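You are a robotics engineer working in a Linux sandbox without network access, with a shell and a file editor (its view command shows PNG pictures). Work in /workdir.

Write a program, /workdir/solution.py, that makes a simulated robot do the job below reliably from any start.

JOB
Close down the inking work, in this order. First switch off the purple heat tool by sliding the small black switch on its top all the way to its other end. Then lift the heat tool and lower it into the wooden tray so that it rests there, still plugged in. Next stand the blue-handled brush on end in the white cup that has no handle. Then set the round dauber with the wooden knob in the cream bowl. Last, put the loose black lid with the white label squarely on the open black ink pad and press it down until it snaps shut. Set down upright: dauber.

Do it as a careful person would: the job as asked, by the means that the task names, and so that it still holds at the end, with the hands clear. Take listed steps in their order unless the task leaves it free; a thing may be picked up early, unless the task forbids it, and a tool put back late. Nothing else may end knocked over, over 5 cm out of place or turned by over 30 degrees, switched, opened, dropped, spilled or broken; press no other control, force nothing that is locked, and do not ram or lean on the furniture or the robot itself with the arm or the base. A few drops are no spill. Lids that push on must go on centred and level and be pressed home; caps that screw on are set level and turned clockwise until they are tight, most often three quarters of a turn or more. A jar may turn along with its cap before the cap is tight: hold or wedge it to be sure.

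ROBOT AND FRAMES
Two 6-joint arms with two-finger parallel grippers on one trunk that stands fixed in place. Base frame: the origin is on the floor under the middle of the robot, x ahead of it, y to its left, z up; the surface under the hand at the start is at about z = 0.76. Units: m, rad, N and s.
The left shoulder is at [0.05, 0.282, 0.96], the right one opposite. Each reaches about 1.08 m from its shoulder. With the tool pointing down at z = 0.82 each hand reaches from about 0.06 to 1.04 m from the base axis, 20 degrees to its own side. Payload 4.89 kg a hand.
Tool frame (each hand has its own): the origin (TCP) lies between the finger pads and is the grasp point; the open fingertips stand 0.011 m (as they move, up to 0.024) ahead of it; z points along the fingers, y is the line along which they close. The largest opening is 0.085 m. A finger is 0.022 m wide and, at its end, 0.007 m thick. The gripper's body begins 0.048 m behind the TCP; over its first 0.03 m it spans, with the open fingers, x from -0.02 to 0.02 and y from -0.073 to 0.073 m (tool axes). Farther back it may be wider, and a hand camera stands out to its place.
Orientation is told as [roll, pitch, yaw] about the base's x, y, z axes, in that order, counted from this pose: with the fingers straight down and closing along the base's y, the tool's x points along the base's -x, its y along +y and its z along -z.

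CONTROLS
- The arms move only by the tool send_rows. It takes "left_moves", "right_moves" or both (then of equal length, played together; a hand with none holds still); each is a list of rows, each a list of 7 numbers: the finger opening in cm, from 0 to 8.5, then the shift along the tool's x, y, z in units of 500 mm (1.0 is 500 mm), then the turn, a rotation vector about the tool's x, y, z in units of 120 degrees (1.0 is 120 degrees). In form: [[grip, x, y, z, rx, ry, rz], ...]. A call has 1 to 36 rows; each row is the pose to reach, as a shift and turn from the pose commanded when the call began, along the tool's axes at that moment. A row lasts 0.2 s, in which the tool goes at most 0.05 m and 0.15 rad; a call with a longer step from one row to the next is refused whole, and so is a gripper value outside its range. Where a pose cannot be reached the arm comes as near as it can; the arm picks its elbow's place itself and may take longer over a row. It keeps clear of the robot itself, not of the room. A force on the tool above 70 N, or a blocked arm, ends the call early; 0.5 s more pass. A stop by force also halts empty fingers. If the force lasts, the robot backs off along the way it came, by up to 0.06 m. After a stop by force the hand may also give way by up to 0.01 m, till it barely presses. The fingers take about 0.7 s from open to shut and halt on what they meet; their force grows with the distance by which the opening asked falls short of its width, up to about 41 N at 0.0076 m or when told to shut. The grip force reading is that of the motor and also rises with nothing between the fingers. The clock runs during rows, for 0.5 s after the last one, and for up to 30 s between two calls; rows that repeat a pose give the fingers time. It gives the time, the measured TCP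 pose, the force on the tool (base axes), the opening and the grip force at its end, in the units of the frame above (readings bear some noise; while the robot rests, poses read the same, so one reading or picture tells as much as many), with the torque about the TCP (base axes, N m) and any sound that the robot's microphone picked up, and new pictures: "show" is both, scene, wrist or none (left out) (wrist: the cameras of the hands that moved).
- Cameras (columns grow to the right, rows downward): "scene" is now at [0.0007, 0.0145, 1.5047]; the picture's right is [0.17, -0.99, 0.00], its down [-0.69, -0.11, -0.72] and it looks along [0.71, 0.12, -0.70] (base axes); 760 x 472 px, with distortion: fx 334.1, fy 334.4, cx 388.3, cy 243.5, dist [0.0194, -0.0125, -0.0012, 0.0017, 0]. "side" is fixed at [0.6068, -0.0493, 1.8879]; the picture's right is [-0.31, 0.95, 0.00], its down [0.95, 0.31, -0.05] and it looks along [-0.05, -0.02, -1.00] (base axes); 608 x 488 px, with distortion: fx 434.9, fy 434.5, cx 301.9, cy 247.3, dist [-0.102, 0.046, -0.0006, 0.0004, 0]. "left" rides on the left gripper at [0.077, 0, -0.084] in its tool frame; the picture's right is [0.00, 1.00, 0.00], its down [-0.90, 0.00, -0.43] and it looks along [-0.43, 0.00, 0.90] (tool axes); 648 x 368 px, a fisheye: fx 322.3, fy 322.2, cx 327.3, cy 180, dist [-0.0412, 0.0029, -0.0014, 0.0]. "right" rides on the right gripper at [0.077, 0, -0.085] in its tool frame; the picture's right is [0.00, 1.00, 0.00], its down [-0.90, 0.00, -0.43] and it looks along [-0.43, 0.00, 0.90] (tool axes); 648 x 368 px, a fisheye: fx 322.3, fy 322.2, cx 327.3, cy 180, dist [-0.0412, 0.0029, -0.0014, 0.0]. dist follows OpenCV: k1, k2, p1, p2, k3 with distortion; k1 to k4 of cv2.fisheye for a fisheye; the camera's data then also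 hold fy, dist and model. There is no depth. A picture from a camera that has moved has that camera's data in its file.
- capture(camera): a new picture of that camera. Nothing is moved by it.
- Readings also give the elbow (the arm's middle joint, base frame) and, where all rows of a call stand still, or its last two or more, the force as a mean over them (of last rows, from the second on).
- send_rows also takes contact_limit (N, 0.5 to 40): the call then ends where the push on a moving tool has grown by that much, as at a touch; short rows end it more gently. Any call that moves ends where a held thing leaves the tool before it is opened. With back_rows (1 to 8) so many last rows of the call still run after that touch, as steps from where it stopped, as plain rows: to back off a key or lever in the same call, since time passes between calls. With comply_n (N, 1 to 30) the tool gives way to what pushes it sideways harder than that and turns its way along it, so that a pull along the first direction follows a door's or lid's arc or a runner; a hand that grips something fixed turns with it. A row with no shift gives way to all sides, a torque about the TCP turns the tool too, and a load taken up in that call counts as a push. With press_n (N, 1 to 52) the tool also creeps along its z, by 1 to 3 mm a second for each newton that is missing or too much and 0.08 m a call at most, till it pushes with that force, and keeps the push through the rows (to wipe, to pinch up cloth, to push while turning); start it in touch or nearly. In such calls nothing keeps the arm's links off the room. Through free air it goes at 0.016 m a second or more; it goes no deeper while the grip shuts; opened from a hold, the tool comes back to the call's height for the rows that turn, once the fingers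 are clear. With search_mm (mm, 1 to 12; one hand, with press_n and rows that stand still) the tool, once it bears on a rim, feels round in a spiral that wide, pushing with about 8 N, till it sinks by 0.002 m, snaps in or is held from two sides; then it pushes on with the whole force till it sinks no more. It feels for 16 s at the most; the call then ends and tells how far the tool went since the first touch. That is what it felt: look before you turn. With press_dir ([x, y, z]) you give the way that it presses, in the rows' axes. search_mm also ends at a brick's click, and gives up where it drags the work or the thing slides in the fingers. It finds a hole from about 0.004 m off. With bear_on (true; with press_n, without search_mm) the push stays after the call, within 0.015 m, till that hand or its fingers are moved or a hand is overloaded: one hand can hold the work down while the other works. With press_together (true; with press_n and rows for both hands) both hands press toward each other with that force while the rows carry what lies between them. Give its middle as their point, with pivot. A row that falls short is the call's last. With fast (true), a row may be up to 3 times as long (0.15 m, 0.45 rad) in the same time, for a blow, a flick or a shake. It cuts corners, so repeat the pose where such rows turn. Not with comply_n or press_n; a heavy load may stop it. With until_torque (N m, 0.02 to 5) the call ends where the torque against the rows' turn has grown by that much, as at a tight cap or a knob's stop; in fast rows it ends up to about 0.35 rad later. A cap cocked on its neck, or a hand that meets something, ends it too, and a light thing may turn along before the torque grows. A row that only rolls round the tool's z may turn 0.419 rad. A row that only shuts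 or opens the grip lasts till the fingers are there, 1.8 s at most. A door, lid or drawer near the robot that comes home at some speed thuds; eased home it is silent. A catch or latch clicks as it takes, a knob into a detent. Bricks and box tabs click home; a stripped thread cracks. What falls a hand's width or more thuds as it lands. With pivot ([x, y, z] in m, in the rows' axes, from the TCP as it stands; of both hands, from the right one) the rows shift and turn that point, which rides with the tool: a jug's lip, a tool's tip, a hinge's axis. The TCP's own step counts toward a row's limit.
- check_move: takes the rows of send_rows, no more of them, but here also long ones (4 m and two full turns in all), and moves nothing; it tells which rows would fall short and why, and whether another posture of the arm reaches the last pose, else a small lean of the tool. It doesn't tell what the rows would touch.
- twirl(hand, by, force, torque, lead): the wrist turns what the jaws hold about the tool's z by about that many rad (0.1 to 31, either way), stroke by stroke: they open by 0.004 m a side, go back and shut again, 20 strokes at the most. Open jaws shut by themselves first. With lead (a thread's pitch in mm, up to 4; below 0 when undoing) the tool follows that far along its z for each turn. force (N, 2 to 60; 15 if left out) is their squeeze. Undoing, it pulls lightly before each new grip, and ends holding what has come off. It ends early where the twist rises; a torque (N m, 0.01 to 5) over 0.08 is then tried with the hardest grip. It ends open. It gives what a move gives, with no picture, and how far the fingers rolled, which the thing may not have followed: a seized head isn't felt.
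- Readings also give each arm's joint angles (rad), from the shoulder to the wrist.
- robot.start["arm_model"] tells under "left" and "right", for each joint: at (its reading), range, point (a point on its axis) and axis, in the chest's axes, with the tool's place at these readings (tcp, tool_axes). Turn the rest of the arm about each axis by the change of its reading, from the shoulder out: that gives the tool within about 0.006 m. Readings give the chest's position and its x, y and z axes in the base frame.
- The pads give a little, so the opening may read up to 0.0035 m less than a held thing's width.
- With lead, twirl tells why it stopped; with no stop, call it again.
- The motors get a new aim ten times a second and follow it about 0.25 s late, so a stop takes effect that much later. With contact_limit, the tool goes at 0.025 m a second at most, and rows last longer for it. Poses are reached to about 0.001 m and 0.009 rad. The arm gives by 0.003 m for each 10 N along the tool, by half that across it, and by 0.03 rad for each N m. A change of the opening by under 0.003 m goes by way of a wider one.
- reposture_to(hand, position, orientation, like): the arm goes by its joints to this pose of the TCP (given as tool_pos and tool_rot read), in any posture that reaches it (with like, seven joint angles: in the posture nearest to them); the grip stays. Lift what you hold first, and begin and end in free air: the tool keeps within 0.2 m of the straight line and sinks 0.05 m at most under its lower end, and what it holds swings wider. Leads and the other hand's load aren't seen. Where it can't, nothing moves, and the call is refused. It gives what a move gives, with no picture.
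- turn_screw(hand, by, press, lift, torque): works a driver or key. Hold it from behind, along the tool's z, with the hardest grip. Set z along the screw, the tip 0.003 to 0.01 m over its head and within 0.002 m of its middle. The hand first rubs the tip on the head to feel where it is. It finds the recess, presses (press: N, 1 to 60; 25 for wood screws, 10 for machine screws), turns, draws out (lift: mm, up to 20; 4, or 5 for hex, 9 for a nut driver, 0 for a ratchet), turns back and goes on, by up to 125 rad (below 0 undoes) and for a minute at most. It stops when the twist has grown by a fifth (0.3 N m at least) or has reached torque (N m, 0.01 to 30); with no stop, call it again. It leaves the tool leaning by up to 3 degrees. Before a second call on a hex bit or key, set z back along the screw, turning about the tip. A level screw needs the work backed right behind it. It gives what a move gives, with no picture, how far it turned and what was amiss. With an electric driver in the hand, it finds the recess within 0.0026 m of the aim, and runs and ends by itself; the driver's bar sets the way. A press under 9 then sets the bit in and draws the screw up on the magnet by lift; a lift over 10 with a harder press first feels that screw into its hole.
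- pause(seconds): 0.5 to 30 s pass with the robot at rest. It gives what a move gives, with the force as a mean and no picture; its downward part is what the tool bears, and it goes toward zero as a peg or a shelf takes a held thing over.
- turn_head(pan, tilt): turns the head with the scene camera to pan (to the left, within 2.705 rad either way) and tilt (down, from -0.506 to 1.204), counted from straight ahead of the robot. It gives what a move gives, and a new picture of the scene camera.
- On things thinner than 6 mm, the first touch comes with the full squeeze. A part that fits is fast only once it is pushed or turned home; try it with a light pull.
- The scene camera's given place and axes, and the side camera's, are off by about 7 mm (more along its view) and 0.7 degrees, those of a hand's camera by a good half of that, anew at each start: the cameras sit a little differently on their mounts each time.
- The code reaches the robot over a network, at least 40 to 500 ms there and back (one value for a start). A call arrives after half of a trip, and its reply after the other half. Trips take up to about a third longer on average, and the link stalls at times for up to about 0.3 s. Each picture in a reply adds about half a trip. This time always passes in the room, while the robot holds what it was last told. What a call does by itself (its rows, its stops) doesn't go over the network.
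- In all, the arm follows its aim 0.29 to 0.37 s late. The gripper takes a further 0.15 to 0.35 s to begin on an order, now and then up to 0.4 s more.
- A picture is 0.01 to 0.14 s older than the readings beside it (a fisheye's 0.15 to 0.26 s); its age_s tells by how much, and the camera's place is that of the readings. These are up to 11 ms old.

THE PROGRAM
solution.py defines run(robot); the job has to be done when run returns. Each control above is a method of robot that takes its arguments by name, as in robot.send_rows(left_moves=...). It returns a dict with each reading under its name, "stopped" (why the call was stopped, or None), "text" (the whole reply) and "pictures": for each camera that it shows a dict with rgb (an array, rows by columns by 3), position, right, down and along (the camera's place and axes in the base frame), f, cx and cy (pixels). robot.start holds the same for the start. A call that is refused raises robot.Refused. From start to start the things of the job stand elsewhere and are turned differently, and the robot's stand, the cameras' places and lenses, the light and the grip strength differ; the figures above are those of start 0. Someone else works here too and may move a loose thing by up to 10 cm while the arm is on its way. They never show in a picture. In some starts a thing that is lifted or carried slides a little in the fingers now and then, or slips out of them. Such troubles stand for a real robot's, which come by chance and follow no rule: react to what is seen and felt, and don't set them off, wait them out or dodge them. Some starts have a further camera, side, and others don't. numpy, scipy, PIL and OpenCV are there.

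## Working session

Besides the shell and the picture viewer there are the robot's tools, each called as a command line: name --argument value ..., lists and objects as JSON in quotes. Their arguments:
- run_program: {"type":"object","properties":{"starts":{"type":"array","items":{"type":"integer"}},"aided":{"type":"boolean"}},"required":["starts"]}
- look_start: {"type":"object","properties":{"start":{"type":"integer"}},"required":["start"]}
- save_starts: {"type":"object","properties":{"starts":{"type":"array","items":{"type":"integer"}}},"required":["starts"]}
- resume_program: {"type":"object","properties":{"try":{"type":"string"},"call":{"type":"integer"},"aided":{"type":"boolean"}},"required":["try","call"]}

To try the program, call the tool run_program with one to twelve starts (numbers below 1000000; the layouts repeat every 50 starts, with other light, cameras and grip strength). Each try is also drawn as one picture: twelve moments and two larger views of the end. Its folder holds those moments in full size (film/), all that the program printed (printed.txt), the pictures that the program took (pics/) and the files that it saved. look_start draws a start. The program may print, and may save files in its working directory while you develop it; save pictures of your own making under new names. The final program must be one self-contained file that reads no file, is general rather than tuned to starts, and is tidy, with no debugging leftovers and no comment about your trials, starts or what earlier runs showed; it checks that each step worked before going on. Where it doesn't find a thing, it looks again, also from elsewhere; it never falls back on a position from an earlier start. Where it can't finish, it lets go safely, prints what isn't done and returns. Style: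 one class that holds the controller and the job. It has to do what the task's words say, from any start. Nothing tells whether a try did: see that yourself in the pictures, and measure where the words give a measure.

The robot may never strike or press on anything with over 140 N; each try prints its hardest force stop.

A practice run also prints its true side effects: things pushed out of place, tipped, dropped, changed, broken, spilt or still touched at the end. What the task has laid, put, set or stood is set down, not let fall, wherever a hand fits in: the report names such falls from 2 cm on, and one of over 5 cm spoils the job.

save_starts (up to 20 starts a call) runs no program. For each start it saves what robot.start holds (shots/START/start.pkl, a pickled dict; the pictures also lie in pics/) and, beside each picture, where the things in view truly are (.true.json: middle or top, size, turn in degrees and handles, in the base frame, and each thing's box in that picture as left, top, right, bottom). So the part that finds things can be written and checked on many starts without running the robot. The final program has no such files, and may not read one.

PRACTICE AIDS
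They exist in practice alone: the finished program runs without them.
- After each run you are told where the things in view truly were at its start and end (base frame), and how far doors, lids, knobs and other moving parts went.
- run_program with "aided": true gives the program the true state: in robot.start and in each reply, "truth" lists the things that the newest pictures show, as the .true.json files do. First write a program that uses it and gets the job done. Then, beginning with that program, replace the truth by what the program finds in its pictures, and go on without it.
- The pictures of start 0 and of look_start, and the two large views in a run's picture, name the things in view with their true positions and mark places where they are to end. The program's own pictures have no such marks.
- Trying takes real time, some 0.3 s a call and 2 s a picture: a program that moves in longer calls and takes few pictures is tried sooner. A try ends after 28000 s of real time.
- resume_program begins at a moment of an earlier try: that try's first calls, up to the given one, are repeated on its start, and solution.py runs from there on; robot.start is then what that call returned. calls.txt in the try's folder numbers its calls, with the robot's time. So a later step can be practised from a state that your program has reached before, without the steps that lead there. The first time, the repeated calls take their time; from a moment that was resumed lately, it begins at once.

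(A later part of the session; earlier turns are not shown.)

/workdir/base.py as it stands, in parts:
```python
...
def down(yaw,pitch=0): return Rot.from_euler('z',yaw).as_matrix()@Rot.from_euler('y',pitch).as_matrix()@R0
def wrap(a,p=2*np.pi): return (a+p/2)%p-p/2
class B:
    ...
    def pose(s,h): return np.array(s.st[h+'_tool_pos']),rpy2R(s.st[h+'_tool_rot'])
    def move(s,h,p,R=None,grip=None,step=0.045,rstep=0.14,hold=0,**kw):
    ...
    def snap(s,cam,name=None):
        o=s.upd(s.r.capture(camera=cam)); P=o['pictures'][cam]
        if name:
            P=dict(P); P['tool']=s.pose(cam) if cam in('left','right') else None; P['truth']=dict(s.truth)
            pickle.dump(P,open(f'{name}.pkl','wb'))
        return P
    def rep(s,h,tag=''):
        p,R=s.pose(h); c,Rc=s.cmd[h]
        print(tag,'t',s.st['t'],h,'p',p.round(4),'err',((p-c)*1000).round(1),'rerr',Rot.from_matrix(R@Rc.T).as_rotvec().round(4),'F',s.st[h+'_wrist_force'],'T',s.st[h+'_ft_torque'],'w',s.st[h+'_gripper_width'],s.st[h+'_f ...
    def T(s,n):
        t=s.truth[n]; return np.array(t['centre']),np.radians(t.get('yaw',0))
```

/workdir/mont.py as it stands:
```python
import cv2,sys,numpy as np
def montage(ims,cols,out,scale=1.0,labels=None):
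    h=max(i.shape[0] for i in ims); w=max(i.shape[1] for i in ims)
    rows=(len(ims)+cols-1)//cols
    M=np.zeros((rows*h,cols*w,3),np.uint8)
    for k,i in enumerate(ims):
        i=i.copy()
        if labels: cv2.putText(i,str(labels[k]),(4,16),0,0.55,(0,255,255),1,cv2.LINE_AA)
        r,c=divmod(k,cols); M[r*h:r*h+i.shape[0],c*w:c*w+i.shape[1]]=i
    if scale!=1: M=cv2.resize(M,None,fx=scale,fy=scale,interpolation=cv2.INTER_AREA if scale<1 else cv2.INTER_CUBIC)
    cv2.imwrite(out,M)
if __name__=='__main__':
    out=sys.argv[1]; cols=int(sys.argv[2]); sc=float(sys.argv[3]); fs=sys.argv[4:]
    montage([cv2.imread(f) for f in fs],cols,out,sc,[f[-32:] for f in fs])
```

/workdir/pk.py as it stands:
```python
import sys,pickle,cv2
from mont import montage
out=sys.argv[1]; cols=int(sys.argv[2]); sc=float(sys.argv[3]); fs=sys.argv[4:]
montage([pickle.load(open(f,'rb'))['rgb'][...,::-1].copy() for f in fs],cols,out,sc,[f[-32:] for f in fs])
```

View /workdir/v/a.png

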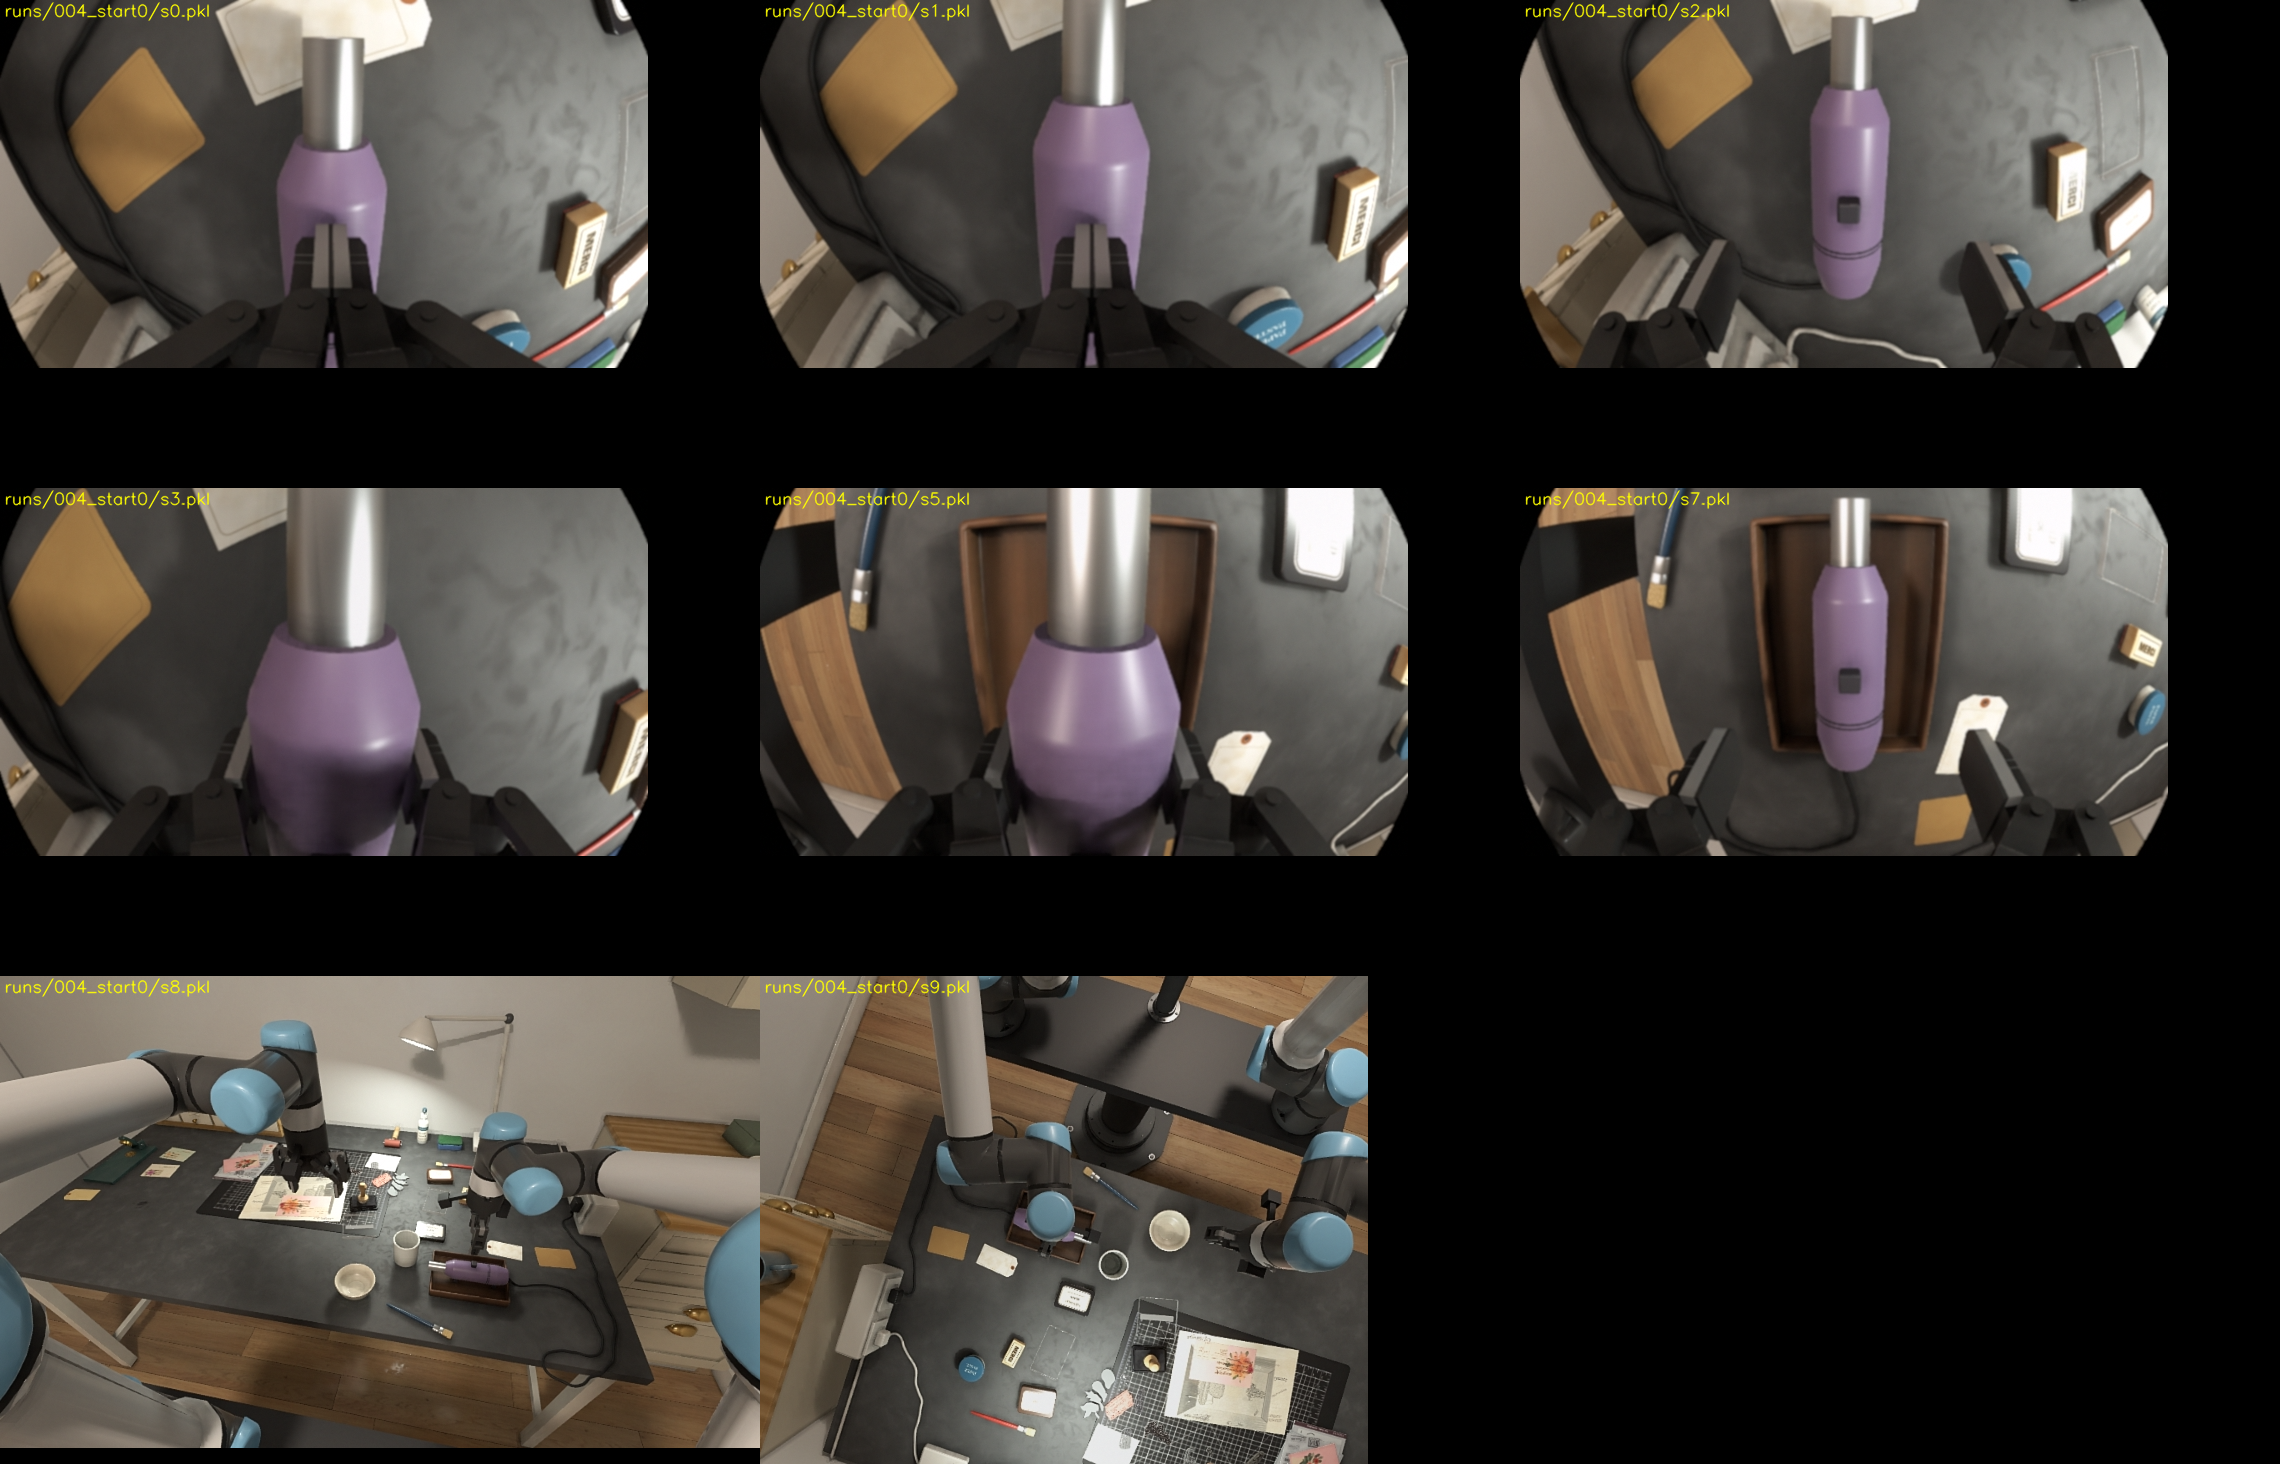

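```bash
cd /workdir; cat > e3.py <<'E'
def snd(o): return [l for l in o['text'].split('\n') if 'heard' in l]
def run(robot):
    b=B(robot); h='right'
    c,yaw=b.T('heat tool'); sw,_=b.T('heat tool switch')
    u=np.array([np.cos(yaw),np.sin(yaw),0]); R=down(yaw); Z=np.array([0,0,1.])
    p=sw.copy(); p[2]=0.88
    b.move(h,p,R,grip=0,hold=3); p[2]=0.858; b.move(h,p); p[2]=0.83
    b.move(h,p,contact_limit=3,step=0.002); b.rep(h,'top')
    p[2]=b.pose(h)[0][2]-0.002
    o=b.move(h,p,hold=2); b.rep(h); 
    for k in range(1,11):
        o=b.move(h,p+u*0.002*k,hold=2,show='wrist')
        print(k,'along',((b.pose(h)[0]-sw)@u*1000).round(1),'F',np.round(np.array(b.st[h+'_mean force'])@u,1),b.st[h+'_mean force'],b.truth['heat tool switch']['now'],b.truth['heat tool']['centre'],snd(o))
    b.move(h,p+u*0.02+Z*0.1); b.snap(h); print(b.truth['heat tool switch'])
    b.move(h,[0.5,-0.35,1.1],down(0),grip=8.5)
    h='left'
    # dauber
    d,_=b.T('ink dauber'); w,_=b.T('dye bowl')
    b.move(h,[d[0],d[1],0.95],down(0),grip=6); b.move(h,[d[0],d[1],0.845]); b.move(h,[d[0],d[1],0.845],grip=0); b.rep(h,'dauber'); b.snap(h,'d0')
    b.move(h,[d[0],d[1],0.95]); b.move(h,[w[0],w[1],0.95]); b.snap(h,'d1'); print(b.truth['ink dauber'])
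    b.move(h,[w[0],w[1],0.85]); b.move(h,[w[0],w[1],0.82],contact_limit=2,step=0.002); b.rep(h,'bowl');b.snap(h,'d2'); print(b.truth['ink dauber'])
    b.move(h,b.cmd[h][0],grip=5); b.move(h,[w[0],w[1],0.95]); b.snap(h,'d3'); print(b.truth['ink dauber'])
    # lid
    l,ly=b.T('ink pad lid'); q,qy=b.T('black ink pad')
    ly=wrap(ly+np.pi/2,np.pi); qy=wrap(qy+np.pi/2,np.pi)
    b.move(h,[q[0],q[1],0.95],down(qy)); b.move(h,[q[0],q[1],0.85],grip=8.5); b.snap(h,'p0')
    b.move(h,[q[0]-0.03,q[1],0.85],down(qy,-0.6)); b.snap(h,'p1')
    b.move(h,[q[0]+0.06,q[1],0.85],down(qy,0.43)); b.snap(h,'p2')
    ly+=np.pi/2; qy+=np.pi/2
    b.move(h,[q[0],q[1],0.95],down(qy))
    b.move(h,[l[0],l[1],0.95],down(ly),grip=8.5); b.move(h,[l[0],l[1],0.80]); b.move(h,[l[0],l[1],0.781]); b.rep(h,'at lid')
    b.move(h,[l[0],l[1],0.781],grip=0); b.rep(h,'lid');b.snap(h,'l0'); print(b.truth['ink pad lid'])
    b.move(h,[l[0],l[1],0.85]); b.snap(h,'l1'); print(b.truth['ink pad lid']); b.rep(h)
    b.move(h,[q[0],q[1],0.85],down(qy)); b.snap(h,'l2');b.move(h,[q[0],q[1],0.81]); b.rep(h)
    e=b.pose(h)[0]-b.cmd[h][0]; q=q-e
    b.move(h,[q[0],q[1],0.804]); b.rep(h)
    for k in range(1,17):
        o=b.move(h,[q[0],q[1],0.804-0.0012*k],hold=2,show='wrist')
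        t=b.truth['ink pad lid']
        print(k,b.pose(h)[0],b.st[h+'_mean force'],b.st[h+'_ft_torque'],t['centre'],t['yaw'],t['tilt'],t['foot_top_z'],snd(o))
        if b.st[h+'_mean force'][2]>25: break
    b.move(h,b.cmd[h][0],grip=8.5); b.move(h,[q[0],q[1],0.87]); b.snap(h,'l3'); print(b.truth['ink pad lid'],b.truth['black ink pad'])
E
cat base.py e3.py > solution.py
```

```text
(no output)
```

run_program --starts '[0]' --aided true

```text
start 0: the program ran to its end; ended at 103 s after 68 calls; force stops 0; side effects: none; picture: runs/005_start0/film.png
truly, at the start (base frame, m): heat tool switch middle [0.791, -0.259, 0.82], slid to 0.012 (shut 0.0, open 0.012); heat tool middle [0.79, -0.258, 0.788], turned -27.0 degrees; tray for finished cards middle [0.563, -0.105, 0.772], turned -90.0 degrees; wash brush middle [0.419, 0.015, 0.765], turned 71.0 degrees; rinsing cup middle [0.606, 0.071, 0.8], turned -78.0 degrees; ink dauber middle [0.81, 0.241, 0.814], turned -90.0 degrees; dye bowl middle [0.48, 0.185, 0.782], turned -96.0 degrees; black ink pad middle [0.81, 0.241, 0.771], turned -74.0 degrees; square acrylic block middle [0.702, 0.228, 0.77], turned -77.0 degrees; long lettering stamp middle [0.702, 0.228, 0.764], turned 103.0 degrees; white tag middle [0.69, -0.21, 0.76], turned -96.0 degrees; kraft backing card middle [0.685, -0.35, 0.76], turned -86.0 degrees; heat tool cord middle [0.665, -0.392, 0.766]; pink ledger card middle [0.766, 0.433, 0.763], turned -82.0 degrees; ink pad lid middle [0.72, 0.01, 0.766], turned -90.0 degrees
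truly, at the end (base frame, m): heat tool switch middle [0.802, -0.264, 0.82], slid to -0.0 (shut 0.0, open 0.012); heat tool middle [0.79, -0.258, 0.788], turned -27.0 degrees; tray for finished cards middle [0.563, -0.105, 0.772], turned -90.0 degrees; wash brush middle [0.419, 0.015, 0.765], turned 71.0 degrees; rinsing cup middle [0.606, 0.071, 0.8], turned -78.0 degrees; ink dauber middle [0.479, 0.194, 0.802], turned -90.0 degrees; dye bowl middle [0.48, 0.185, 0.782], turned -96.0 degrees; black ink pad middle [0.81, 0.241, 0.771], turned -74.0 degrees; ink pad lid middle [0.811, 0.237, 0.779], turned -74.0 degrees; small monogram stamp middle [0.878, 0.201, 0.764], turned -106.0 degrees; square acrylic block middle [0.702, 0.228, 0.77], turned -77.0 degrees; long lettering stamp middle [0.702, 0.228, 0.764], turned 103.0 degrees; grey pear stamp middle [0.89, 0.155, 0.765], turned -90.0 degrees; postcard lettering stamp middle [0.921, 0.253, 0.764], turned -165.0 degrees; pink label stamp middle [0.947, 0.204, 0.765], turned 147.0 degrees; grey key stamp middle [0.926, 0.144, 0.764], turned -90.0 degrees
truly, parts that move: heat tool switch slides from 0 (shut) to 12 (open) mm: 12 at the start, -0 to 12 on the way, -0 at the end
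6, 2.07, 1.593, 1.958]
 t 72.9 left p [0.8083 0.2435 0.8076] err [-1.7  2.5 -2.4] rerr [ 0.0144 -0.0396 -0.0021] F [-0.1, 0.2, 0.0] T [-0.06, -0.06, 0.02] w 0.0687 40.0 q [0.063, 0.827, 0.0, 1.286, 2.152, 1.588, 1.909]
 t 74.0 left p [0.8107 0.2407 0.8018] err [-1.   2.2 -2.2] rerr [ 0.0144 -0.0396 -0.0021] F [0.1, -0.8, -0.7] T [0.01, 0.0, -0.01] w 0.0687 40.0 q [0.066, 0.84, 0.0, 1.276, 2.155, 1.588, 1.913]
1 [0.8107 0.24   0.8007] [0.06, -0.17, -0.23] [0.01, -0.02, 0.02] [0.812, 0.237, 0.788] -74.0 1 [0.78, 0.795] []
2 [0.8108 0.2408 0.7998] [0.38, 0.23, 0.06] [0.02, -0.02, -0.04] [0.812, 0.238, 0.787] -74.0 1 [0.779, 0.794] []
3 [0.8098 0.2398 0.7974] [0.33, 0.03, -0.24] [-0.04, -0.02, 0.01] [0.811, 0.237, 0.784] -74.0 1 [0.777, 0.792] []
4 [0.8097 0.2399 0.7968] [0.09, -0.05, -0.18] [-0.02, 0.02, 0.02] [0.811, 0.237, 0.783] -74.0 1 [0.776, 0.791] []
5 [0.8099 0.2409 0.796 ] [-0.18, -0.26, 0.76] [0.03, 0.04, 0.04] [0.811, 0.238, 0.783] -74.0 1 [0.775, 0.791] []
6 [0.8099 0.2404 0.7958] [0.15, 0.18, 2.38] [0.1, 0.1, 0.02] [0.811, 0.238, 0.783] -74.0 1 [0.775, 0.79] []
7 [0.8098 0.2405 0.7955] [-0.27, 0.02, 4.53] [0.19, 0.13, -0.02] [0.811, 0.238, 0.782] -74.0 1 [0.775, 0.79] []
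8 [0.8097 0.2405 0.7952] [-0.06, -0.25, 6.5] [0.23, 0.22, 0.01] [0.811, 0.238, 0.782] -74.0 1 [0.775, 0.79] []
9 [0.8099 0.2405 0.795 ] [-0.33, -0.04, 8.25] [0.25, 0.28, 0.08] [0.811, 0.238, 0.782] -74.0 1 [0.775, 0.789] []
10 [0.8096 0.2403 0.7947] [0.95, -0.01, 9.18] [0.35, 0.38, -0.01] [0.811, 0.238, 0.782] -74.0 1 [0.774, 0.789] []
11 [0.8098 0.2401 0.7934] [-0.42, -0.28, 9.3] [0.28, 0.37, 0.0] [0.811, 0.238, 0.78] -74.0 2 [0.772, 0.789] []
12 [0.8096 0.2399 0.7929] [0.5, -0.15, 9.82] [0.22, 0.26, -0.03] [0.811, 0.238, 0.78] -74.0 3 [0.771, 0.789] []
13 [0.8099 0.2397 0.7925] [-0.89, 0.14, 11.65] [0.24, 0.43, 0.01] [0.811, 0.237, 0.78] -74.0 3 [0.77, 0.789] []
14 [0.8104 0.2399 0.7922] [-1.24, -0.04, 13.52] [0.18, 0.52, -0.04] [0.811, 0.237, 0.779] -74.0 3 [0.77, 0.789] []
15 [0.8104 0.2401 0.7921] [0.76, -1.6, 15.35] [0.19, 0.56, 0.06] [0.811, 0.237, 0.779] -74.0 3 [0.77, 0.789] []
16 [0.8104 0.24   0.792 ] [-0.02, 0.15, 17.23] [0.13, 0.56, -0.01] [0.811, 0.237, 0.779] -74.0 3 [0.77, 0.789] []
{'name': 'ink pad lid', 'centre': [0.811, 0.237, 0.779], 'size': [0.092, 0.069, 0.013], 'yaw': -74.0, 'tilt': 3, 'foot_top_z': [0.77, 0.789]} {'name': 'black ink pad', 'centre': [0.81, 0.241, 0.771], 'size': [0.092, 0.069, 0.017], 'yaw': -74.0, 'tilt': 0, 'foot_top_z': [0.762, 0.779]}
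```

```bash
cd /workdir; R=$(ls -d runs/*|tail -1); cat $R/printed.txt | sed 's/ q \[.*//' | cut -c1-200;  python3 pk.py v/a.png 3 1 $R/{d0,d1,d3,p0,p1,p2,l0,l2,l3}.pkl
```

```text
stopped stopped in row 7 (right hand): the force on the tool changed by as much as was asked; the commanded pose now lies on the row's line, as far along as the tool got
top t 6.3 right p [ 0.7911 -0.2592  0.8497] err [0. 0. 0.] rerr [0. 0. 0.] F [-1.1, -0.7, 0.7] T [0.0, 0.01, -0.02] w 0.0 31.0
 t 7.7 right p [ 0.7911 -0.2589  0.8496] err [0.1 0.1 1.9] rerr [-0.0009 -0.0018 -0.    ] F [-0.3, -2.1, 3.6] T [-0.02, 0.0, 0.02] w 0.0 30.6
1 along 1.6 F -1.2 [-1.81, -0.88, 3.95] 0.0111 [0.79, -0.258, 0.788] []
2 along 3.3 F -1.0 [-1.14, -0.13, 4.07] 0.0092 [0.79, -0.258, 0.788] []
3 along 5.4 F -0.8 [-1.48, -1.14, 4.51] 0.0071 [0.79, -0.258, 0.788] []
4 along 7.4 F -1.3 [-1.91, -0.9, 4.28] 0.0051 [0.79, -0.258, 0.788] ['heard: click']
5 along 9.9 F -1.0 [-1.46, -0.56, 3.76] 0.0028 [0.79, -0.258, 0.788] []
6 along 11.4 F -1.0 [-0.94, 0.28, 3.63] 0.0014 [0.79, -0.258, 0.788] []
7 along 13.7 F -1.8 [-1.69, 0.57, 2.99] -0.0 [0.79, -0.258, 0.788] []
8 along 15.7 F -2.2 [-2.03, 0.79, 3.81] -0.0 [0.79, -0.258, 0.788] []
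9 along 17.3 F -1.7 [-1.23, 1.38, 4.12] -0.0 [0.79, -0.258, 0.788] []
10 along 19.7 F -2.2 [-1.82, 1.34, 4.32] -0.0 [0.79, -0.258, 0.788] []
{'name': 'heat tool switch', 'centre': [0.802, -0.264, 0.82], 'moves': 'slides', 'axis': [-0.89, 0.46, 0.0], 'now': -0.0, 'shut_open': [0.0, 0.012]}
dauber t 33.4 left p [0.8099 0.24   0.8446] err [-0.1 -1.  -0.4] rerr [ 0.     0.    -0.002] F [0.1, 0.1, -1.0] T [-0.02, -0.01, -0.02] w 0.0253 40.7
{'name': 'ink dauber', 'centre': [0.477, 0.186, 0.922], 'size': [0.034, 0.034, 0.07], 'yaw': -90.0, 'tilt': 8, 'foot_top_z': [0.885, 0.959]}
stopped stopped in row 12 (left hand): the force on the tool changed by as much as was asked; the commanded pose now lies on the row's line, as far along as the tool got
bowl t 42.5 left p [0.48   0.1846 0.8319] err [0. 0. 0.] rerr [0. 0. 0.] F [0.9, 0.3, 0.2] T [0.0, -0.04, 0.0] w 0.0249 40.6
{'name': 'ink dauber', 'centre': [0.479, 0.188, 0.804], 'size': [0.034, 0.034, 0.07], 'yaw': -90.0, 'tilt': 8, 'foot_top_z': [0.767, 0.841]}
{'name': 'ink dauber', 'centre': [0.479, 0.194, 0.802], 'size': [0.034, 0.034, 0.07], 'yaw': -90.0, 'tilt': 0, 'foot_top_z': [0.767, 0.837]}
at lid t 63.6 left p [0.7191 0.0132 0.7728] err [-0.9  3.2 -8.2] rerr [ 0.0101 -0.042   0.004 ] F [0.3, 0.6, 1.0] T [0.02, 0.06, 0.03] w 0.0854 0.4
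lid t 65.8 left p [0.7184 0.0125 0.7778] err [-1.6  2.5 -3.2] rerr [ 0.007  -0.031  -0.0019] F [-3.6, 0.4, 12.1] T [-0.07, 0.39, -0.01] w 0.0695 40.8
{'name': 'ink pad lid', 'centre': [0.719, 0.01, 0.766], 'size': [0.092, 0.069, 0.013], 'yaw': -90.0, 'tilt': 0, 'foot_top_z': [0.76, 0.773]}
{'name': 'ink pad lid', 'centre': [0.718, 0.009, 0.827], 'size': [0.092, 0.069, 0.013], 'yaw': -90.0, 'tilt': 1, 'foot_top_z': [0.82, 0.835]}
 t 67.4 left p [0.7178 0.0115 0.8403] err [-2.2  1.5 -9.7] rerr [ 0.009 -0.039 -0.002] F [-1.1, 0.0, 0.0] T [-0.02, 0.03, 0.02] w 0.0687 28.9
 t 72.9 left p [0.8083 0.2435 0.8076] err [-1.7  2.5 -2.4] rerr [ 0.0144 -0.0396 -0.0021] F [-0.1, 0.2, 0.0] T [-0.06, -0.06, 0.02] w 0.0687 40.0
 t 74.0 left p [0.8107 0.2407 0.8018] err [-1.   2.2 -2.2] rerr [ 0.0144 -0.0396 -0.0021] F [0.1, -0.8, -0.7] T [0.01, 0.0, -0.01] w 0.0687 40.0
1 [0.8107 0.24   0.8007] [0.06, -0.17, -0.23] [0.01, -0.02, 0.02] [0.812, 0.237, 0.788] -74.0 1 [0.78, 0.795] []
2 [0.8108 0.2408 0.7998] [0.38, 0.23, 0.06] [0.02, -0.02, -0.04] [0.812, 0.238, 0.787] -74.0 1 [0.779, 0.794] []
3 [0.8098 0.2398 0.7974] [0.33, 0.03, -0.24] [-0.04, -0.02, 0.01] [0.811, 0.237, 0.784] -74.0 1 [0.777, 0.792] []
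4 [0.8097 0.2399 0.7968] [0.09, -0.05, -0.18] [-0.02, 0.02, 0.02] [0.811, 0.237, 0.783] -74.0 1 [0.776, 0.791] []
5 [0.8099 0.2409 0.796 ] [-0.18, -0.26, 0.76] [0.03, 0.04, 0.04] [0.811, 0.238, 0.783] -74.0 1 [0.775, 0.791] []
6 [0.8099 0.2404 0.7958] [0.15, 0.18, 2.38] [0.1, 0.1, 0.02] [0.811, 0.238, 0.783] -74.0 1 [0.775, 0.79] []
7 [0.8098 0.2405 0.7955] [-0.27, 0.02, 4.53] [0.19, 0.13, -0.02] [0.811, 0.238, 0.782] -74.0 1 [0.775, 0.79] []
8 [0.8097 0.2405 0.7952] [-0.06, -0.25, 6.5] [0.23, 0.22, 0.01] [0.811, 0.238, 0.782] -74.0 1 [0.775, 0.79] []
9 [0.8099 0.2405 0.795 ] [-0.33, -0.04, 8.25] [0.25, 0.28, 0.08] [0.811, 0.238, 0.782] -74.0 1 [0.775, 0.789] []
10 [0.8096 0.2403 0.7947] [0.95, -0.01, 9.18] [0.35, 0.38, -0.01] [0.811, 0.238, 0.782] -74.0 1 [0.774, 0.789] []
11 [0.8098 0.2401 0.7934] [-0.42, -0.28, 9.3] [0.28, 0.37, 0.0] [0.811, 0.238, 0.78] -74.0 2 [0.772, 0.789] []
12 [0.8096 0.2399 0.7929] [0.5, -0.15, 9.82] [0.22, 0.26, -0.03] [0.811, 0.238, 0.78] -74.0 3 [0.771, 0.789] []
13 [0.8099 0.2397 0.7925] [-0.89, 0.14, 11.65] [0.24, 0.43, 0.01] [0.811, 0.237, 0.78] -74.0 3 [0.77, 0.789] []
14 [0.8104 0.2399 0.7922] [-1.24, -0.04, 13.52] [0.18, 0.52, -0.04] [0.811, 0.237, 0.779] -74.0 3 [0.77, 0.789] []
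15 [0.8104 0.2401 0.7921] [0.76, -1.6, 15.35] [0.19, 0.56, 0.06] [0.811, 0.237, 0.779] -74.0 3 [0.77, 0.789] []
16 [0.8104 0.24   0.792 ] [-0.02, 0.15, 17.23] [0.13, 0.56, -0.01] [0.811, 0.237, 0.779] -74.0 3 [0.77, 0.789] []
{'name': 'ink pad lid', 'centre': [0.811, 0.237, 0.779], 'size': [0.092, 0.069, 0.013], 'yaw': -74.0, 'tilt': 3, 'foot_top_z': [0.77, 0.789]} {'name': 'black ink pad', 'centre': [0.81, 0.241, 0.771], 
```

View /workdir/v/a.png

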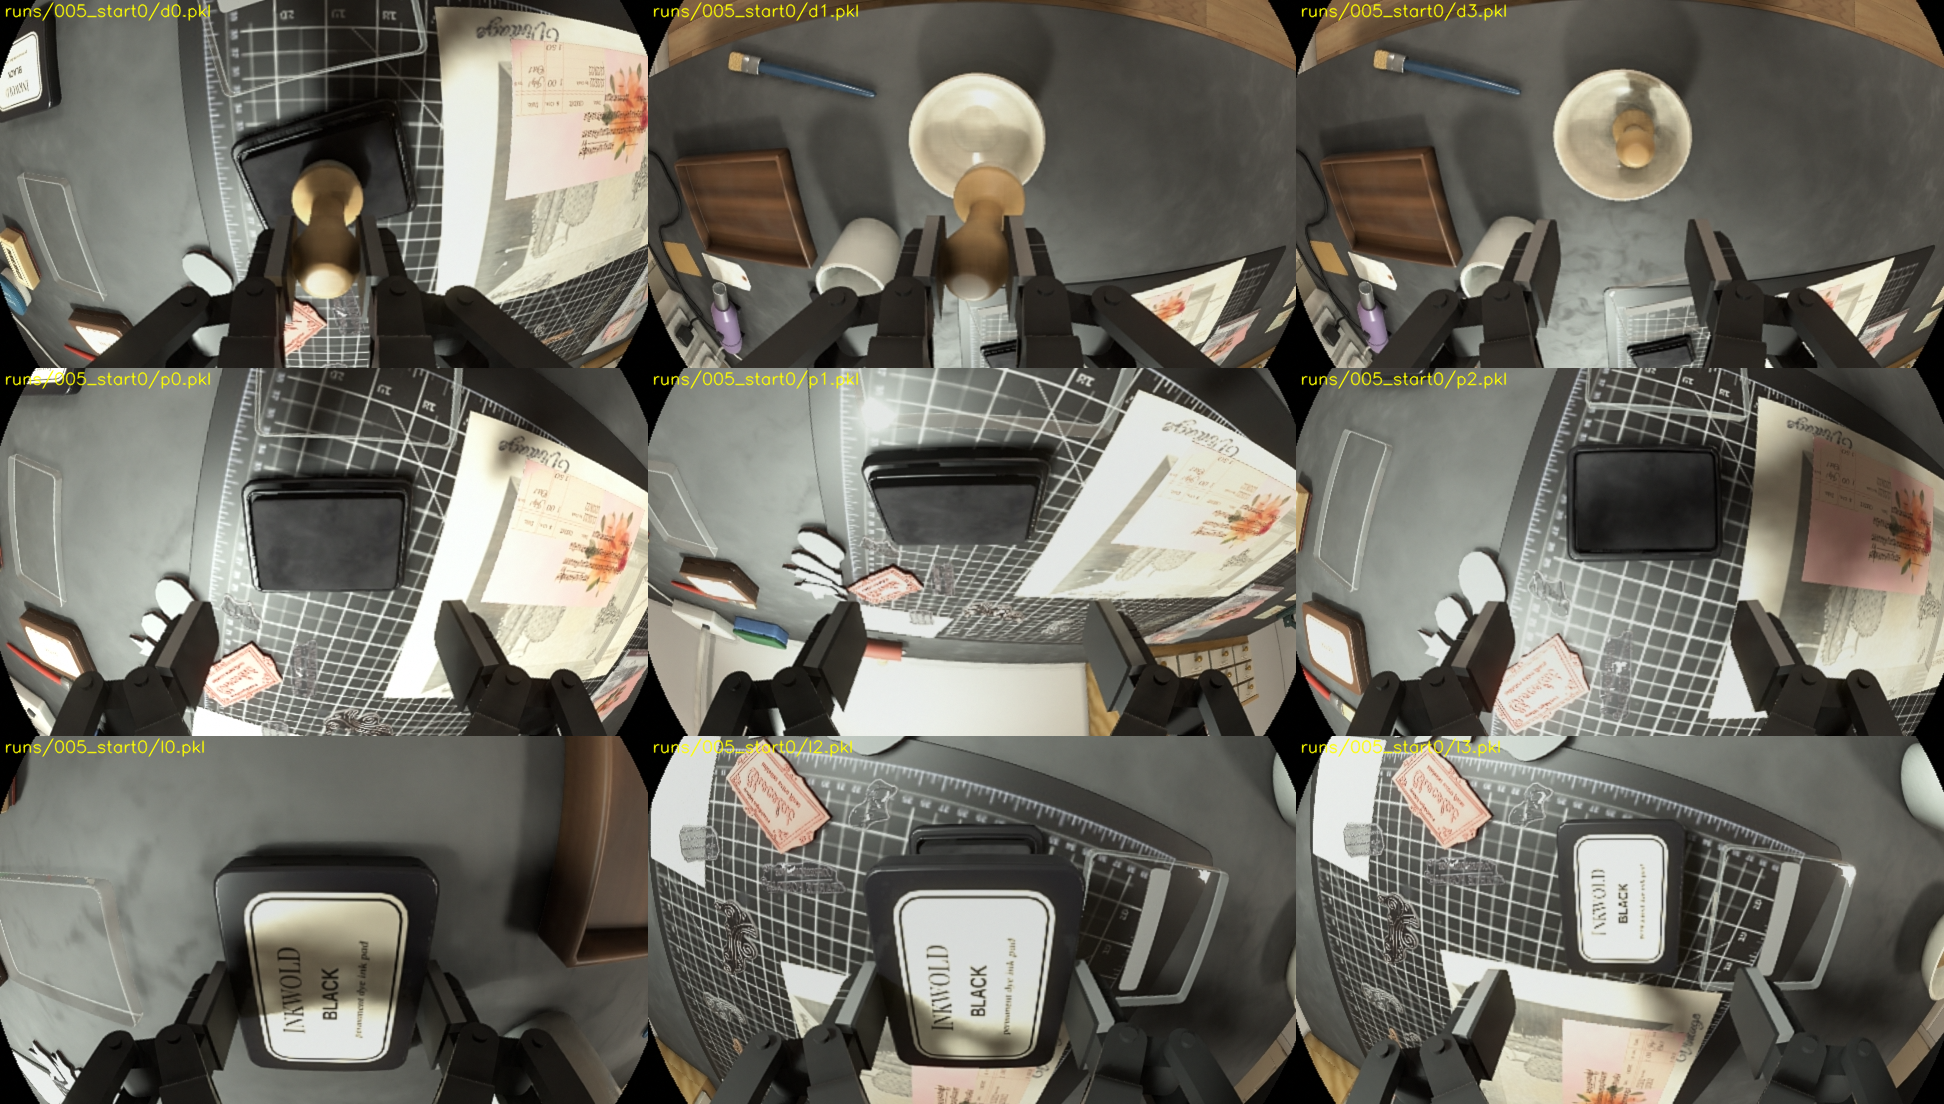

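```bash
cd /workdir; cat >> base.py <<'E'
    def settle(s,h,p,R,tol=0.0005):
        p=np.array(p,float)
        s.move(h,p,R)
        for i in range(3):
            m,Rm=s.pose(h); c,Rc=s.cmd[h]
            if np.linalg.norm(p-m)<tol and np.linalg.norm(Rot.from_matrix(R@Rm.T).as_rotvec())<0.003: break
            s.move(h,c+(p-m)*0.8,R@Rm.T@Rc)
def snd(o): return [l for l in o['text'].split('\n') if 'heard' in l]
Z=np.array([0,0,1.])
E
cat > e4.py <<'E'
def run(robot):
    b=B(robot); h='left'
    def tr(n): t=b.truth[n]; return t['centre'],t['yaw'],t['tilt'],t['foot_top_z']
    d,_=b.T('ink dauber'); w,_=b.T('dye bowl')
    b.move(h,[d[0]-0.1,d[1],0.95],down(0,-0.9)); b.move(h,[d[0]-0.05,d[1],0.86]); b.snap(h,'d0'); b.move(h,[d[0]-0.1,d[1],0.95])
    for z,g in((0.838,2.4),(0.838,0),(0.828,0),(0.806,0)):
        d,_=b.T('ink dauber')
        b.move(h,[d[0],d[1],0.9],down(0),grip=5); b.settle(h,[d[0],d[1],z],down(0)); b.move(h,b.cmd[h][0],grip=g,hold=3); b.rep(h,'dauber'); b.snap(h,'d%d_%d'%(z*1000,g)); print(tr('ink dauber'))
        b.move(h,[d[0],d[1],0.9],hold=15); b.snap(h); print(tr('ink dauber'))
        if z>0.81:
            b.move(h,[d[0],d[1],z+0.001]); b.move(h,b.cmd[h][0],grip=5); b.snap(h)
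    b.move(h,[w[0],w[1],0.9]); b.move(h,[w[0],w[1],0.82]); b.move(h,[w[0],w[1],0.78],contact_limit=2,step=0.002); b.rep(h,'bowl'); b.snap(h,'d5'); print(tr('ink dauber'))
    b.move(h,b.cmd[h][0],grip=4); b.rep(h); b.move(h,[w[0],w[1],0.95]); b.snap(h); print(tr('ink dauber'),tr('dye bowl'))
    l,ly=b.T('ink pad lid'); q,qy=b.T('black ink pad')
    ly=wrap(ly+np.pi/2,np.pi)+np.pi/2; qy=wrap(qy+np.pi/2,np.pi)+np.pi/2
    b.move(h,[l[0],l[1],0.95],down(ly),grip=8.5); b.move(h,[l[0],l[1],0.80]); b.settle(h,[l[0],l[1],0.7815],down(ly)); b.rep(h,'at lid')
    b.move(h,b.cmd[h][0],grip=0); b.rep(h,'lid')
    b.move(h,[l[0],l[1],0.83]); b.move(h,[q[0],q[1],0.83],down(qy))
    u=np.array([np.cos(qy),np.sin(qy),0]); v=np.cross(Z,u)
    for du,dv in((0,3),(3,0),(0,2),(2,0),(0,1.2),(0,0)):
        b.snap(h); q,_=b.T('black ink pad'); off=b.T('ink pad lid')[0]-b.pose(h)[0]
        p=q-off+u*du/1000+v*dv/1000; p[2]=0.803
        b.settle(h,p,down(qy)); print('TRY',du,dv,off,b.pose(h)[0])
        o=b.move(h,b.cmd[h][0]-Z*0.02,contact_limit=5,step=0.001); b.snap(h)
        print(b.pose(h)[0],b.st[h+'_ft_torque'],tr('ink pad lid'),tr('black ink pad'),snd(o))
        if du or dv: b.move(h,b.cmd[h][0]+Z*0.025)
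    p=b.cmd[h][0]
    for k in range(1,12):
        o=b.move(h,p-Z*0.0012*k,hold=2,show='wrist')
        print(k,b.pose(h)[0],b.st[h+'_mean force'],b.st[h+'_ft_torque'],tr('ink pad lid'),snd(o))
        if b.st[h+'_mean force'][2]>35: break
    b.move(h,b.cmd[h][0],grip=8.5); b.move(h,[q[0],q[1],0.87]); b.snap(h,'l3'); print(tr('ink pad lid'),tr('black ink pad'))
E
cat base.py e4.py > solution.py
```

```text
(no output)
```

run_program --starts '[0]' --aided true

```text
start 0: the program ran to its end; ended at 167 s after 124 calls; force stops 0; side effects: none; picture: runs/006_start0/film.png
truly, at the start (base frame, m): heat tool switch middle [0.791, -0.259, 0.82], slid to 0.012 (shut 0.0, open 0.012); heat tool middle [0.79, -0.258, 0.788], turned -27.0 degrees; tray for finished cards middle [0.563, -0.105, 0.772], turned -90.0 degrees; wash brush middle [0.419, 0.015, 0.765], turned 71.0 degrees; rinsing cup middle [0.606, 0.071, 0.8], turned -78.0 degrees; ink dauber middle [0.81, 0.241, 0.814], turned -90.0 degrees; dye bowl middle [0.48, 0.185, 0.782], turned -96.0 degrees; black ink pad middle [0.81, 0.241, 0.771], turned -74.0 degrees; square acrylic block middle [0.702, 0.228, 0.77], turned -77.0 degrees; long lettering stamp middle [0.702, 0.228, 0.764], turned 103.0 degrees; white tag middle [0.69, -0.21, 0.76], turned -96.0 degrees; kraft backing card middle [0.685, -0.35, 0.76], turned -86.0 degrees; heat tool cord middle [0.665, -0.392, 0.766]; pink ledger card middle [0.766, 0.433, 0.763], turned -82.0 degrees; ink pad lid middle [0.72, 0.01, 0.766], turned -90.0 degrees
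truly, at the end (base frame, m): heat tool switch middle [0.791, -0.259, 0.82], slid to 0.012 (shut 0.0, open 0.012); heat tool middle [0.79, -0.258, 0.788], turned -27.0 degrees; tray for finished cards middle [0.563, -0.105, 0.772], turned -90.0 degrees; wash brush middle [0.419, 0.015, 0.765], turned 71.0 degrees; rinsing cup middle [0.606, 0.071, 0.8], turned -78.0 degrees; ink dauber middle [0.482, 0.185, 0.802], turned -90.0 degrees; dye bowl middle [0.48, 0.185, 0.782], turned -96.0 degrees; black ink pad middle [0.812, 0.24, 0.771], turned -74.0 degrees; ink pad lid middle [0.812, 0.24, 0.777], turned -74.0 degrees; small monogram stamp middle [0.878, 0.201, 0.764], turned -106.0 degrees; square acrylic block middle [0.702, 0.228, 0.77], turned -77.0 degrees; long lettering stamp middle [0.702, 0.228, 0.764], turned 103.0 degrees; grey pear stamp middle [0.89, 0.155, 0.765], turned -90.0 degrees; postcard lettering stamp middle [0.921, 0.253, 0.764], turned -165.0 degrees; pink label stamp middle [0.947, 0.204, 0.765], turned 147.0 degrees; grey key stamp middle [0.926, 0.144, 0.764], turned -90.0 degrees
truly, parts that move: heat tool switch slides from 0 (shut) to 12 (open) mm: 12 at the start, 12 to 12 on the way, 12 at the end
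 [ 0.0001  0.     -0.014 ] [0.8091 0.2413 0.803 ]
stopped stopped in row 12 (left hand): the force on the tool changed by as much as was asked; the commanded pose now lies on the row's line, as far along as the tool got
[0.8092 0.2423 0.796 ] [-0.01, -0.03, -0.02] ([0.809, 0.242, 0.782], -74.0, 1, [0.775, 0.789]) ([0.81, 0.24, 0.771], -74.0, 0, [0.762, 0.78]) []
TRY 0 1.2 [ 0.0002  0.0003 -0.0138] [0.8083 0.2395 0.8026]
stopped stopped in row 16 (left hand): the force on the tool changed by as much as was asked; the commanded pose now lies on the row's line, as far along as the tool got
[0.8098 0.2393 0.7929] [0.01, -0.03, 0.01] ([0.81, 0.239, 0.779], -74.0, 1, [0.772, 0.785]) ([0.81, 0.239, 0.771], -74.0, 0, [0.762, 0.78]) []
TRY 0 0 [ 0.     -0.0005 -0.0138] [0.8106 0.2399 0.8029]
stopped stopped in row 17 (left hand): the force on the tool changed by as much as was asked; the commanded pose now lies on the row's line, as far along as the tool got
[0.81   0.24   0.7927] [0.03, -0.07, -0.02] ([0.81, 0.24, 0.778], -74.0, 0, [0.772, 0.785]) ([0.81, 0.239, 0.771], -74.0, 0, [0.762, 0.779]) []
1 [0.8101 0.24   0.7926] [-0.61, -0.16, 3.66] [-0.01, 0.01, -0.01] ([0.81, 0.24, 0.778], -74.0, 0, [0.772, 0.785]) []
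2 [0.8103 0.2405 0.7925] [-0.69, -0.87, 5.69] [0.0, 0.01, 0.02] ([0.811, 0.24, 0.778], -74.0, 0, [0.772, 0.785]) []
3 [0.8102 0.2405 0.7924] [0.26, 0.27, 7.39] [0.01, 0.02, -0.01] ([0.81, 0.24, 0.778], -74.0, 0, [0.772, 0.785]) []
4 [0.8107 0.2402 0.7922] [-1.71, -0.05, 9.55] [0.0, 0.01, 0.01] ([0.811, 0.24, 0.778], -74.0, 0, [0.771, 0.785]) []
5 [0.8105 0.2401 0.7915] [-0.7, 0.26, 9.28] [0.04, 0.1, -0.01] ([0.811, 0.24, 0.777], -74.0, 0, [0.77, 0.784]) ['heard: snap']
6 [0.8108 0.2402 0.7915] [-2.71, -1.81, 13.73] [0.04, 0.11, 0.05] ([0.811, 0.24, 0.777], -74.0, 0, [0.77, 0.784]) []
7 [0.811  0.2404 0.7914] [-0.61, -1.53, 15.08] [0.03, 0.18, 0.06] ([0.811, 0.24, 0.777], -74.0, 0, [0.77, 0.784]) []
8 [0.8109 0.2406 0.7911] [-1.84, 0.71, 16.89] [0.04, 0.19, 0.01] ([0.811, 0.24, 0.777], -74.0, 0, [0.77, 0.784]) []
9 [0.8112 0.2405 0.7911] [-2.38, 1.18, 18.68] [0.03, 0.16, -0.02] ([0.811, 0.24, 0.777], -74.0, 0, [0.77, 0.784]) []
10 [0.8114 0.2404 0.7911] [-2.76, 0.86, 20.86] [0.0, 0.24, -0.02] ([0.812, 0.24, 0.777], -74.0, 0, [0.77, 0.784]) []
11 [0.812  0.2402 0.7914] [-3.16, 0.95, 22.84] [0.03, 0.27, -0.04] ([0.812, 0.24, 0.777], -74.0, 0, [0.77, 0.784]) []
([0.812, 0.24, 0.777], -74.0, 0, [0.771, 0.784]) ([0.812, 0.24, 0.771], -74.0, 0, [0.762, 0.779])
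```

```bash
cd /workdir; R=$(ls -d runs/*|tail -1); cat $R/printed.txt | sed 's/ q \[.*//' | grep -v ^stopped | cut -c1-200 | head -28;  python3 pk.py v/a.png 2 1.3 $R/{d0,d806_0,d5,l3}.pkl
```

```text
dauber t 14.3 left p [0.8102 0.2416 0.8382] err [ 0.5 -0.   0.8] rerr [-0.004 -0.004  0.003] F [-0.5, 0.7, 0.2] T [-0.01, -0.04, 0.02] w 0.0251 1.8
([0.81, 0.241, 0.815], -90.0, 1, [0.779, 0.85])
([0.809, 0.241, 0.879], -90.0, 1, [0.843, 0.914])
dauber t 28.2 left p [0.8088 0.2412 0.8379] err [0.3 0.2 0.2] rerr [-0.004 -0.002 -0.   ] F [-0.3, 0.4, 1.0] T [-0.01, 0.0, -0.02] w 0.0252 41.4
([0.809, 0.241, 0.815], -90.0, 0, [0.779, 0.85])
([0.811, 0.24, 0.879], -90.0, 0, [0.844, 0.914])
dauber t 44.2 left p [0.809  0.2422 0.8277] err [0.2 0.1 0. ] rerr [-0.002 -0.001 -0.   ] F [-0.1, 1.0, -0.7] T [0.01, 0.0, 0.04] w 0.0272 36.5
([0.809, 0.242, 0.816], -90.0, 0, [0.78, 0.851])
([0.81, 0.242, 0.888], -90.0, 0, [0.853, 0.923])
dauber t 60.1 left p [0.8098 0.2402 0.8063] err [0.2 0.3 1.3] rerr [ 0.002  0.003 -0.002] F [0.0, -0.1, 3.2] T [-0.01, 0.0, -0.01] w 0.0336 39.2
([0.81, 0.24, 0.814], -90.0, 0, [0.779, 0.849])
([0.814, 0.241, 0.909], -90.0, 0, [0.874, 0.944])
bowl t 72.7 left p [0.4815 0.1847 0.794 ] err [0. 0. 0.] rerr [0. 0. 0.] F [0.2, -0.1, 1.5] T [0.01, 0.01, 0.03] w 0.0336 39.3
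([0.482, 0.185, 0.802], -90.0, 0, [0.767, 0.837])
 t 74.6 left p [0.4814 0.1847 0.794 ] err [-0.1  0.   0. ] rerr [0. 0. 0.] F [-0.3, -0.7, -0.7] T [-0.04, -0.01, -0.02] w 0.0403 0.1
([0.482, 0.185, 0.802], -90.0, 0, [0.767, 0.837]) ([0.48, 0.185, 0.782], -96.0, 0, [0.76, 0.803])
at lid t 85.7 left p [0.7206 0.0105 0.7808] err [-1.2  0.3  0.5] rerr [ 0.004  -0.002  -0.0002] F [0.2, 0.0, -0.1] T [-0.01, -0.01, -0.02] w 0.085 0.1
lid t 87.9 left p [0.7203 0.0102 0.7808] err [-1.5  0.   0.5] rerr [-0.     -0.002  -0.0012] F [-0.4, -1.0, -0.1] T [0.02, 0.0, 0.0] w 0.0689 40.9
TRY 0 3 [ 0.0006 -0.001  -0.0148] [0.8069 0.2409 0.8038]
[0.8073 0.2403 0.7962] [-0.02, -0.04, 0.02] ([0.807, 0.24, 0.782], -74.0, 0, [0.775, 0.789]) ([0.81, 0.24, 0.771], -74.0, 0, [0.762, 0.78]) []
TRY 3 0 [ 0.0002 -0.0008 -0.0147] [0.8085 0.2439 0.8039]
[0.8089 0.244  0.7963] [-0.07, -0.07, 0.07] ([0.809, 0.244, 0.782], -74.0, 0, [0.775, 0.789]) ([0.81, 0.24, 0.771], -74.0, 0, [0.762, 0.78]) []
TRY 0 2 [ 0.     -0.0004 -0.0148] [0.807  0.2397 0.8029]
[0.8072 0.2397 0.7961] [-0.01, -0.03, 0.0] ([0.807, 0.239, 0.782], -74.0, 0, [0.775, 0.788]) ([0.81, 0.24, 0.771], -74.0, 0, [0.762, 0.779]) []
TRY 2 0 [ 0.0001  0.     -0.014 ] [0.8091 0.2413 0.803 ]
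[0.8092 0.2423 0.796 ] [-0.01, -0.03, -0.02] ([0.809, 0.242, 0.782], -74.0, 1, [0.775, 0.789]) ([0.81, 0.24, 0.771], -74.0, 0, [0.762, 0.78]) []
TRY 0 1.2 [ 0.0002  0.0003 -0.0138] [0.8083 0.2395 0.8026]
[0.8098 0.2393 0.7929] [0.01, -0.03, 0.01] ([0.81, 0.239, 0.779], -74.0, 1, [0.772, 0.785]) ([0.81, 0.239, 0.771], -74.0, 0, [0.762, 0.78]) []
```

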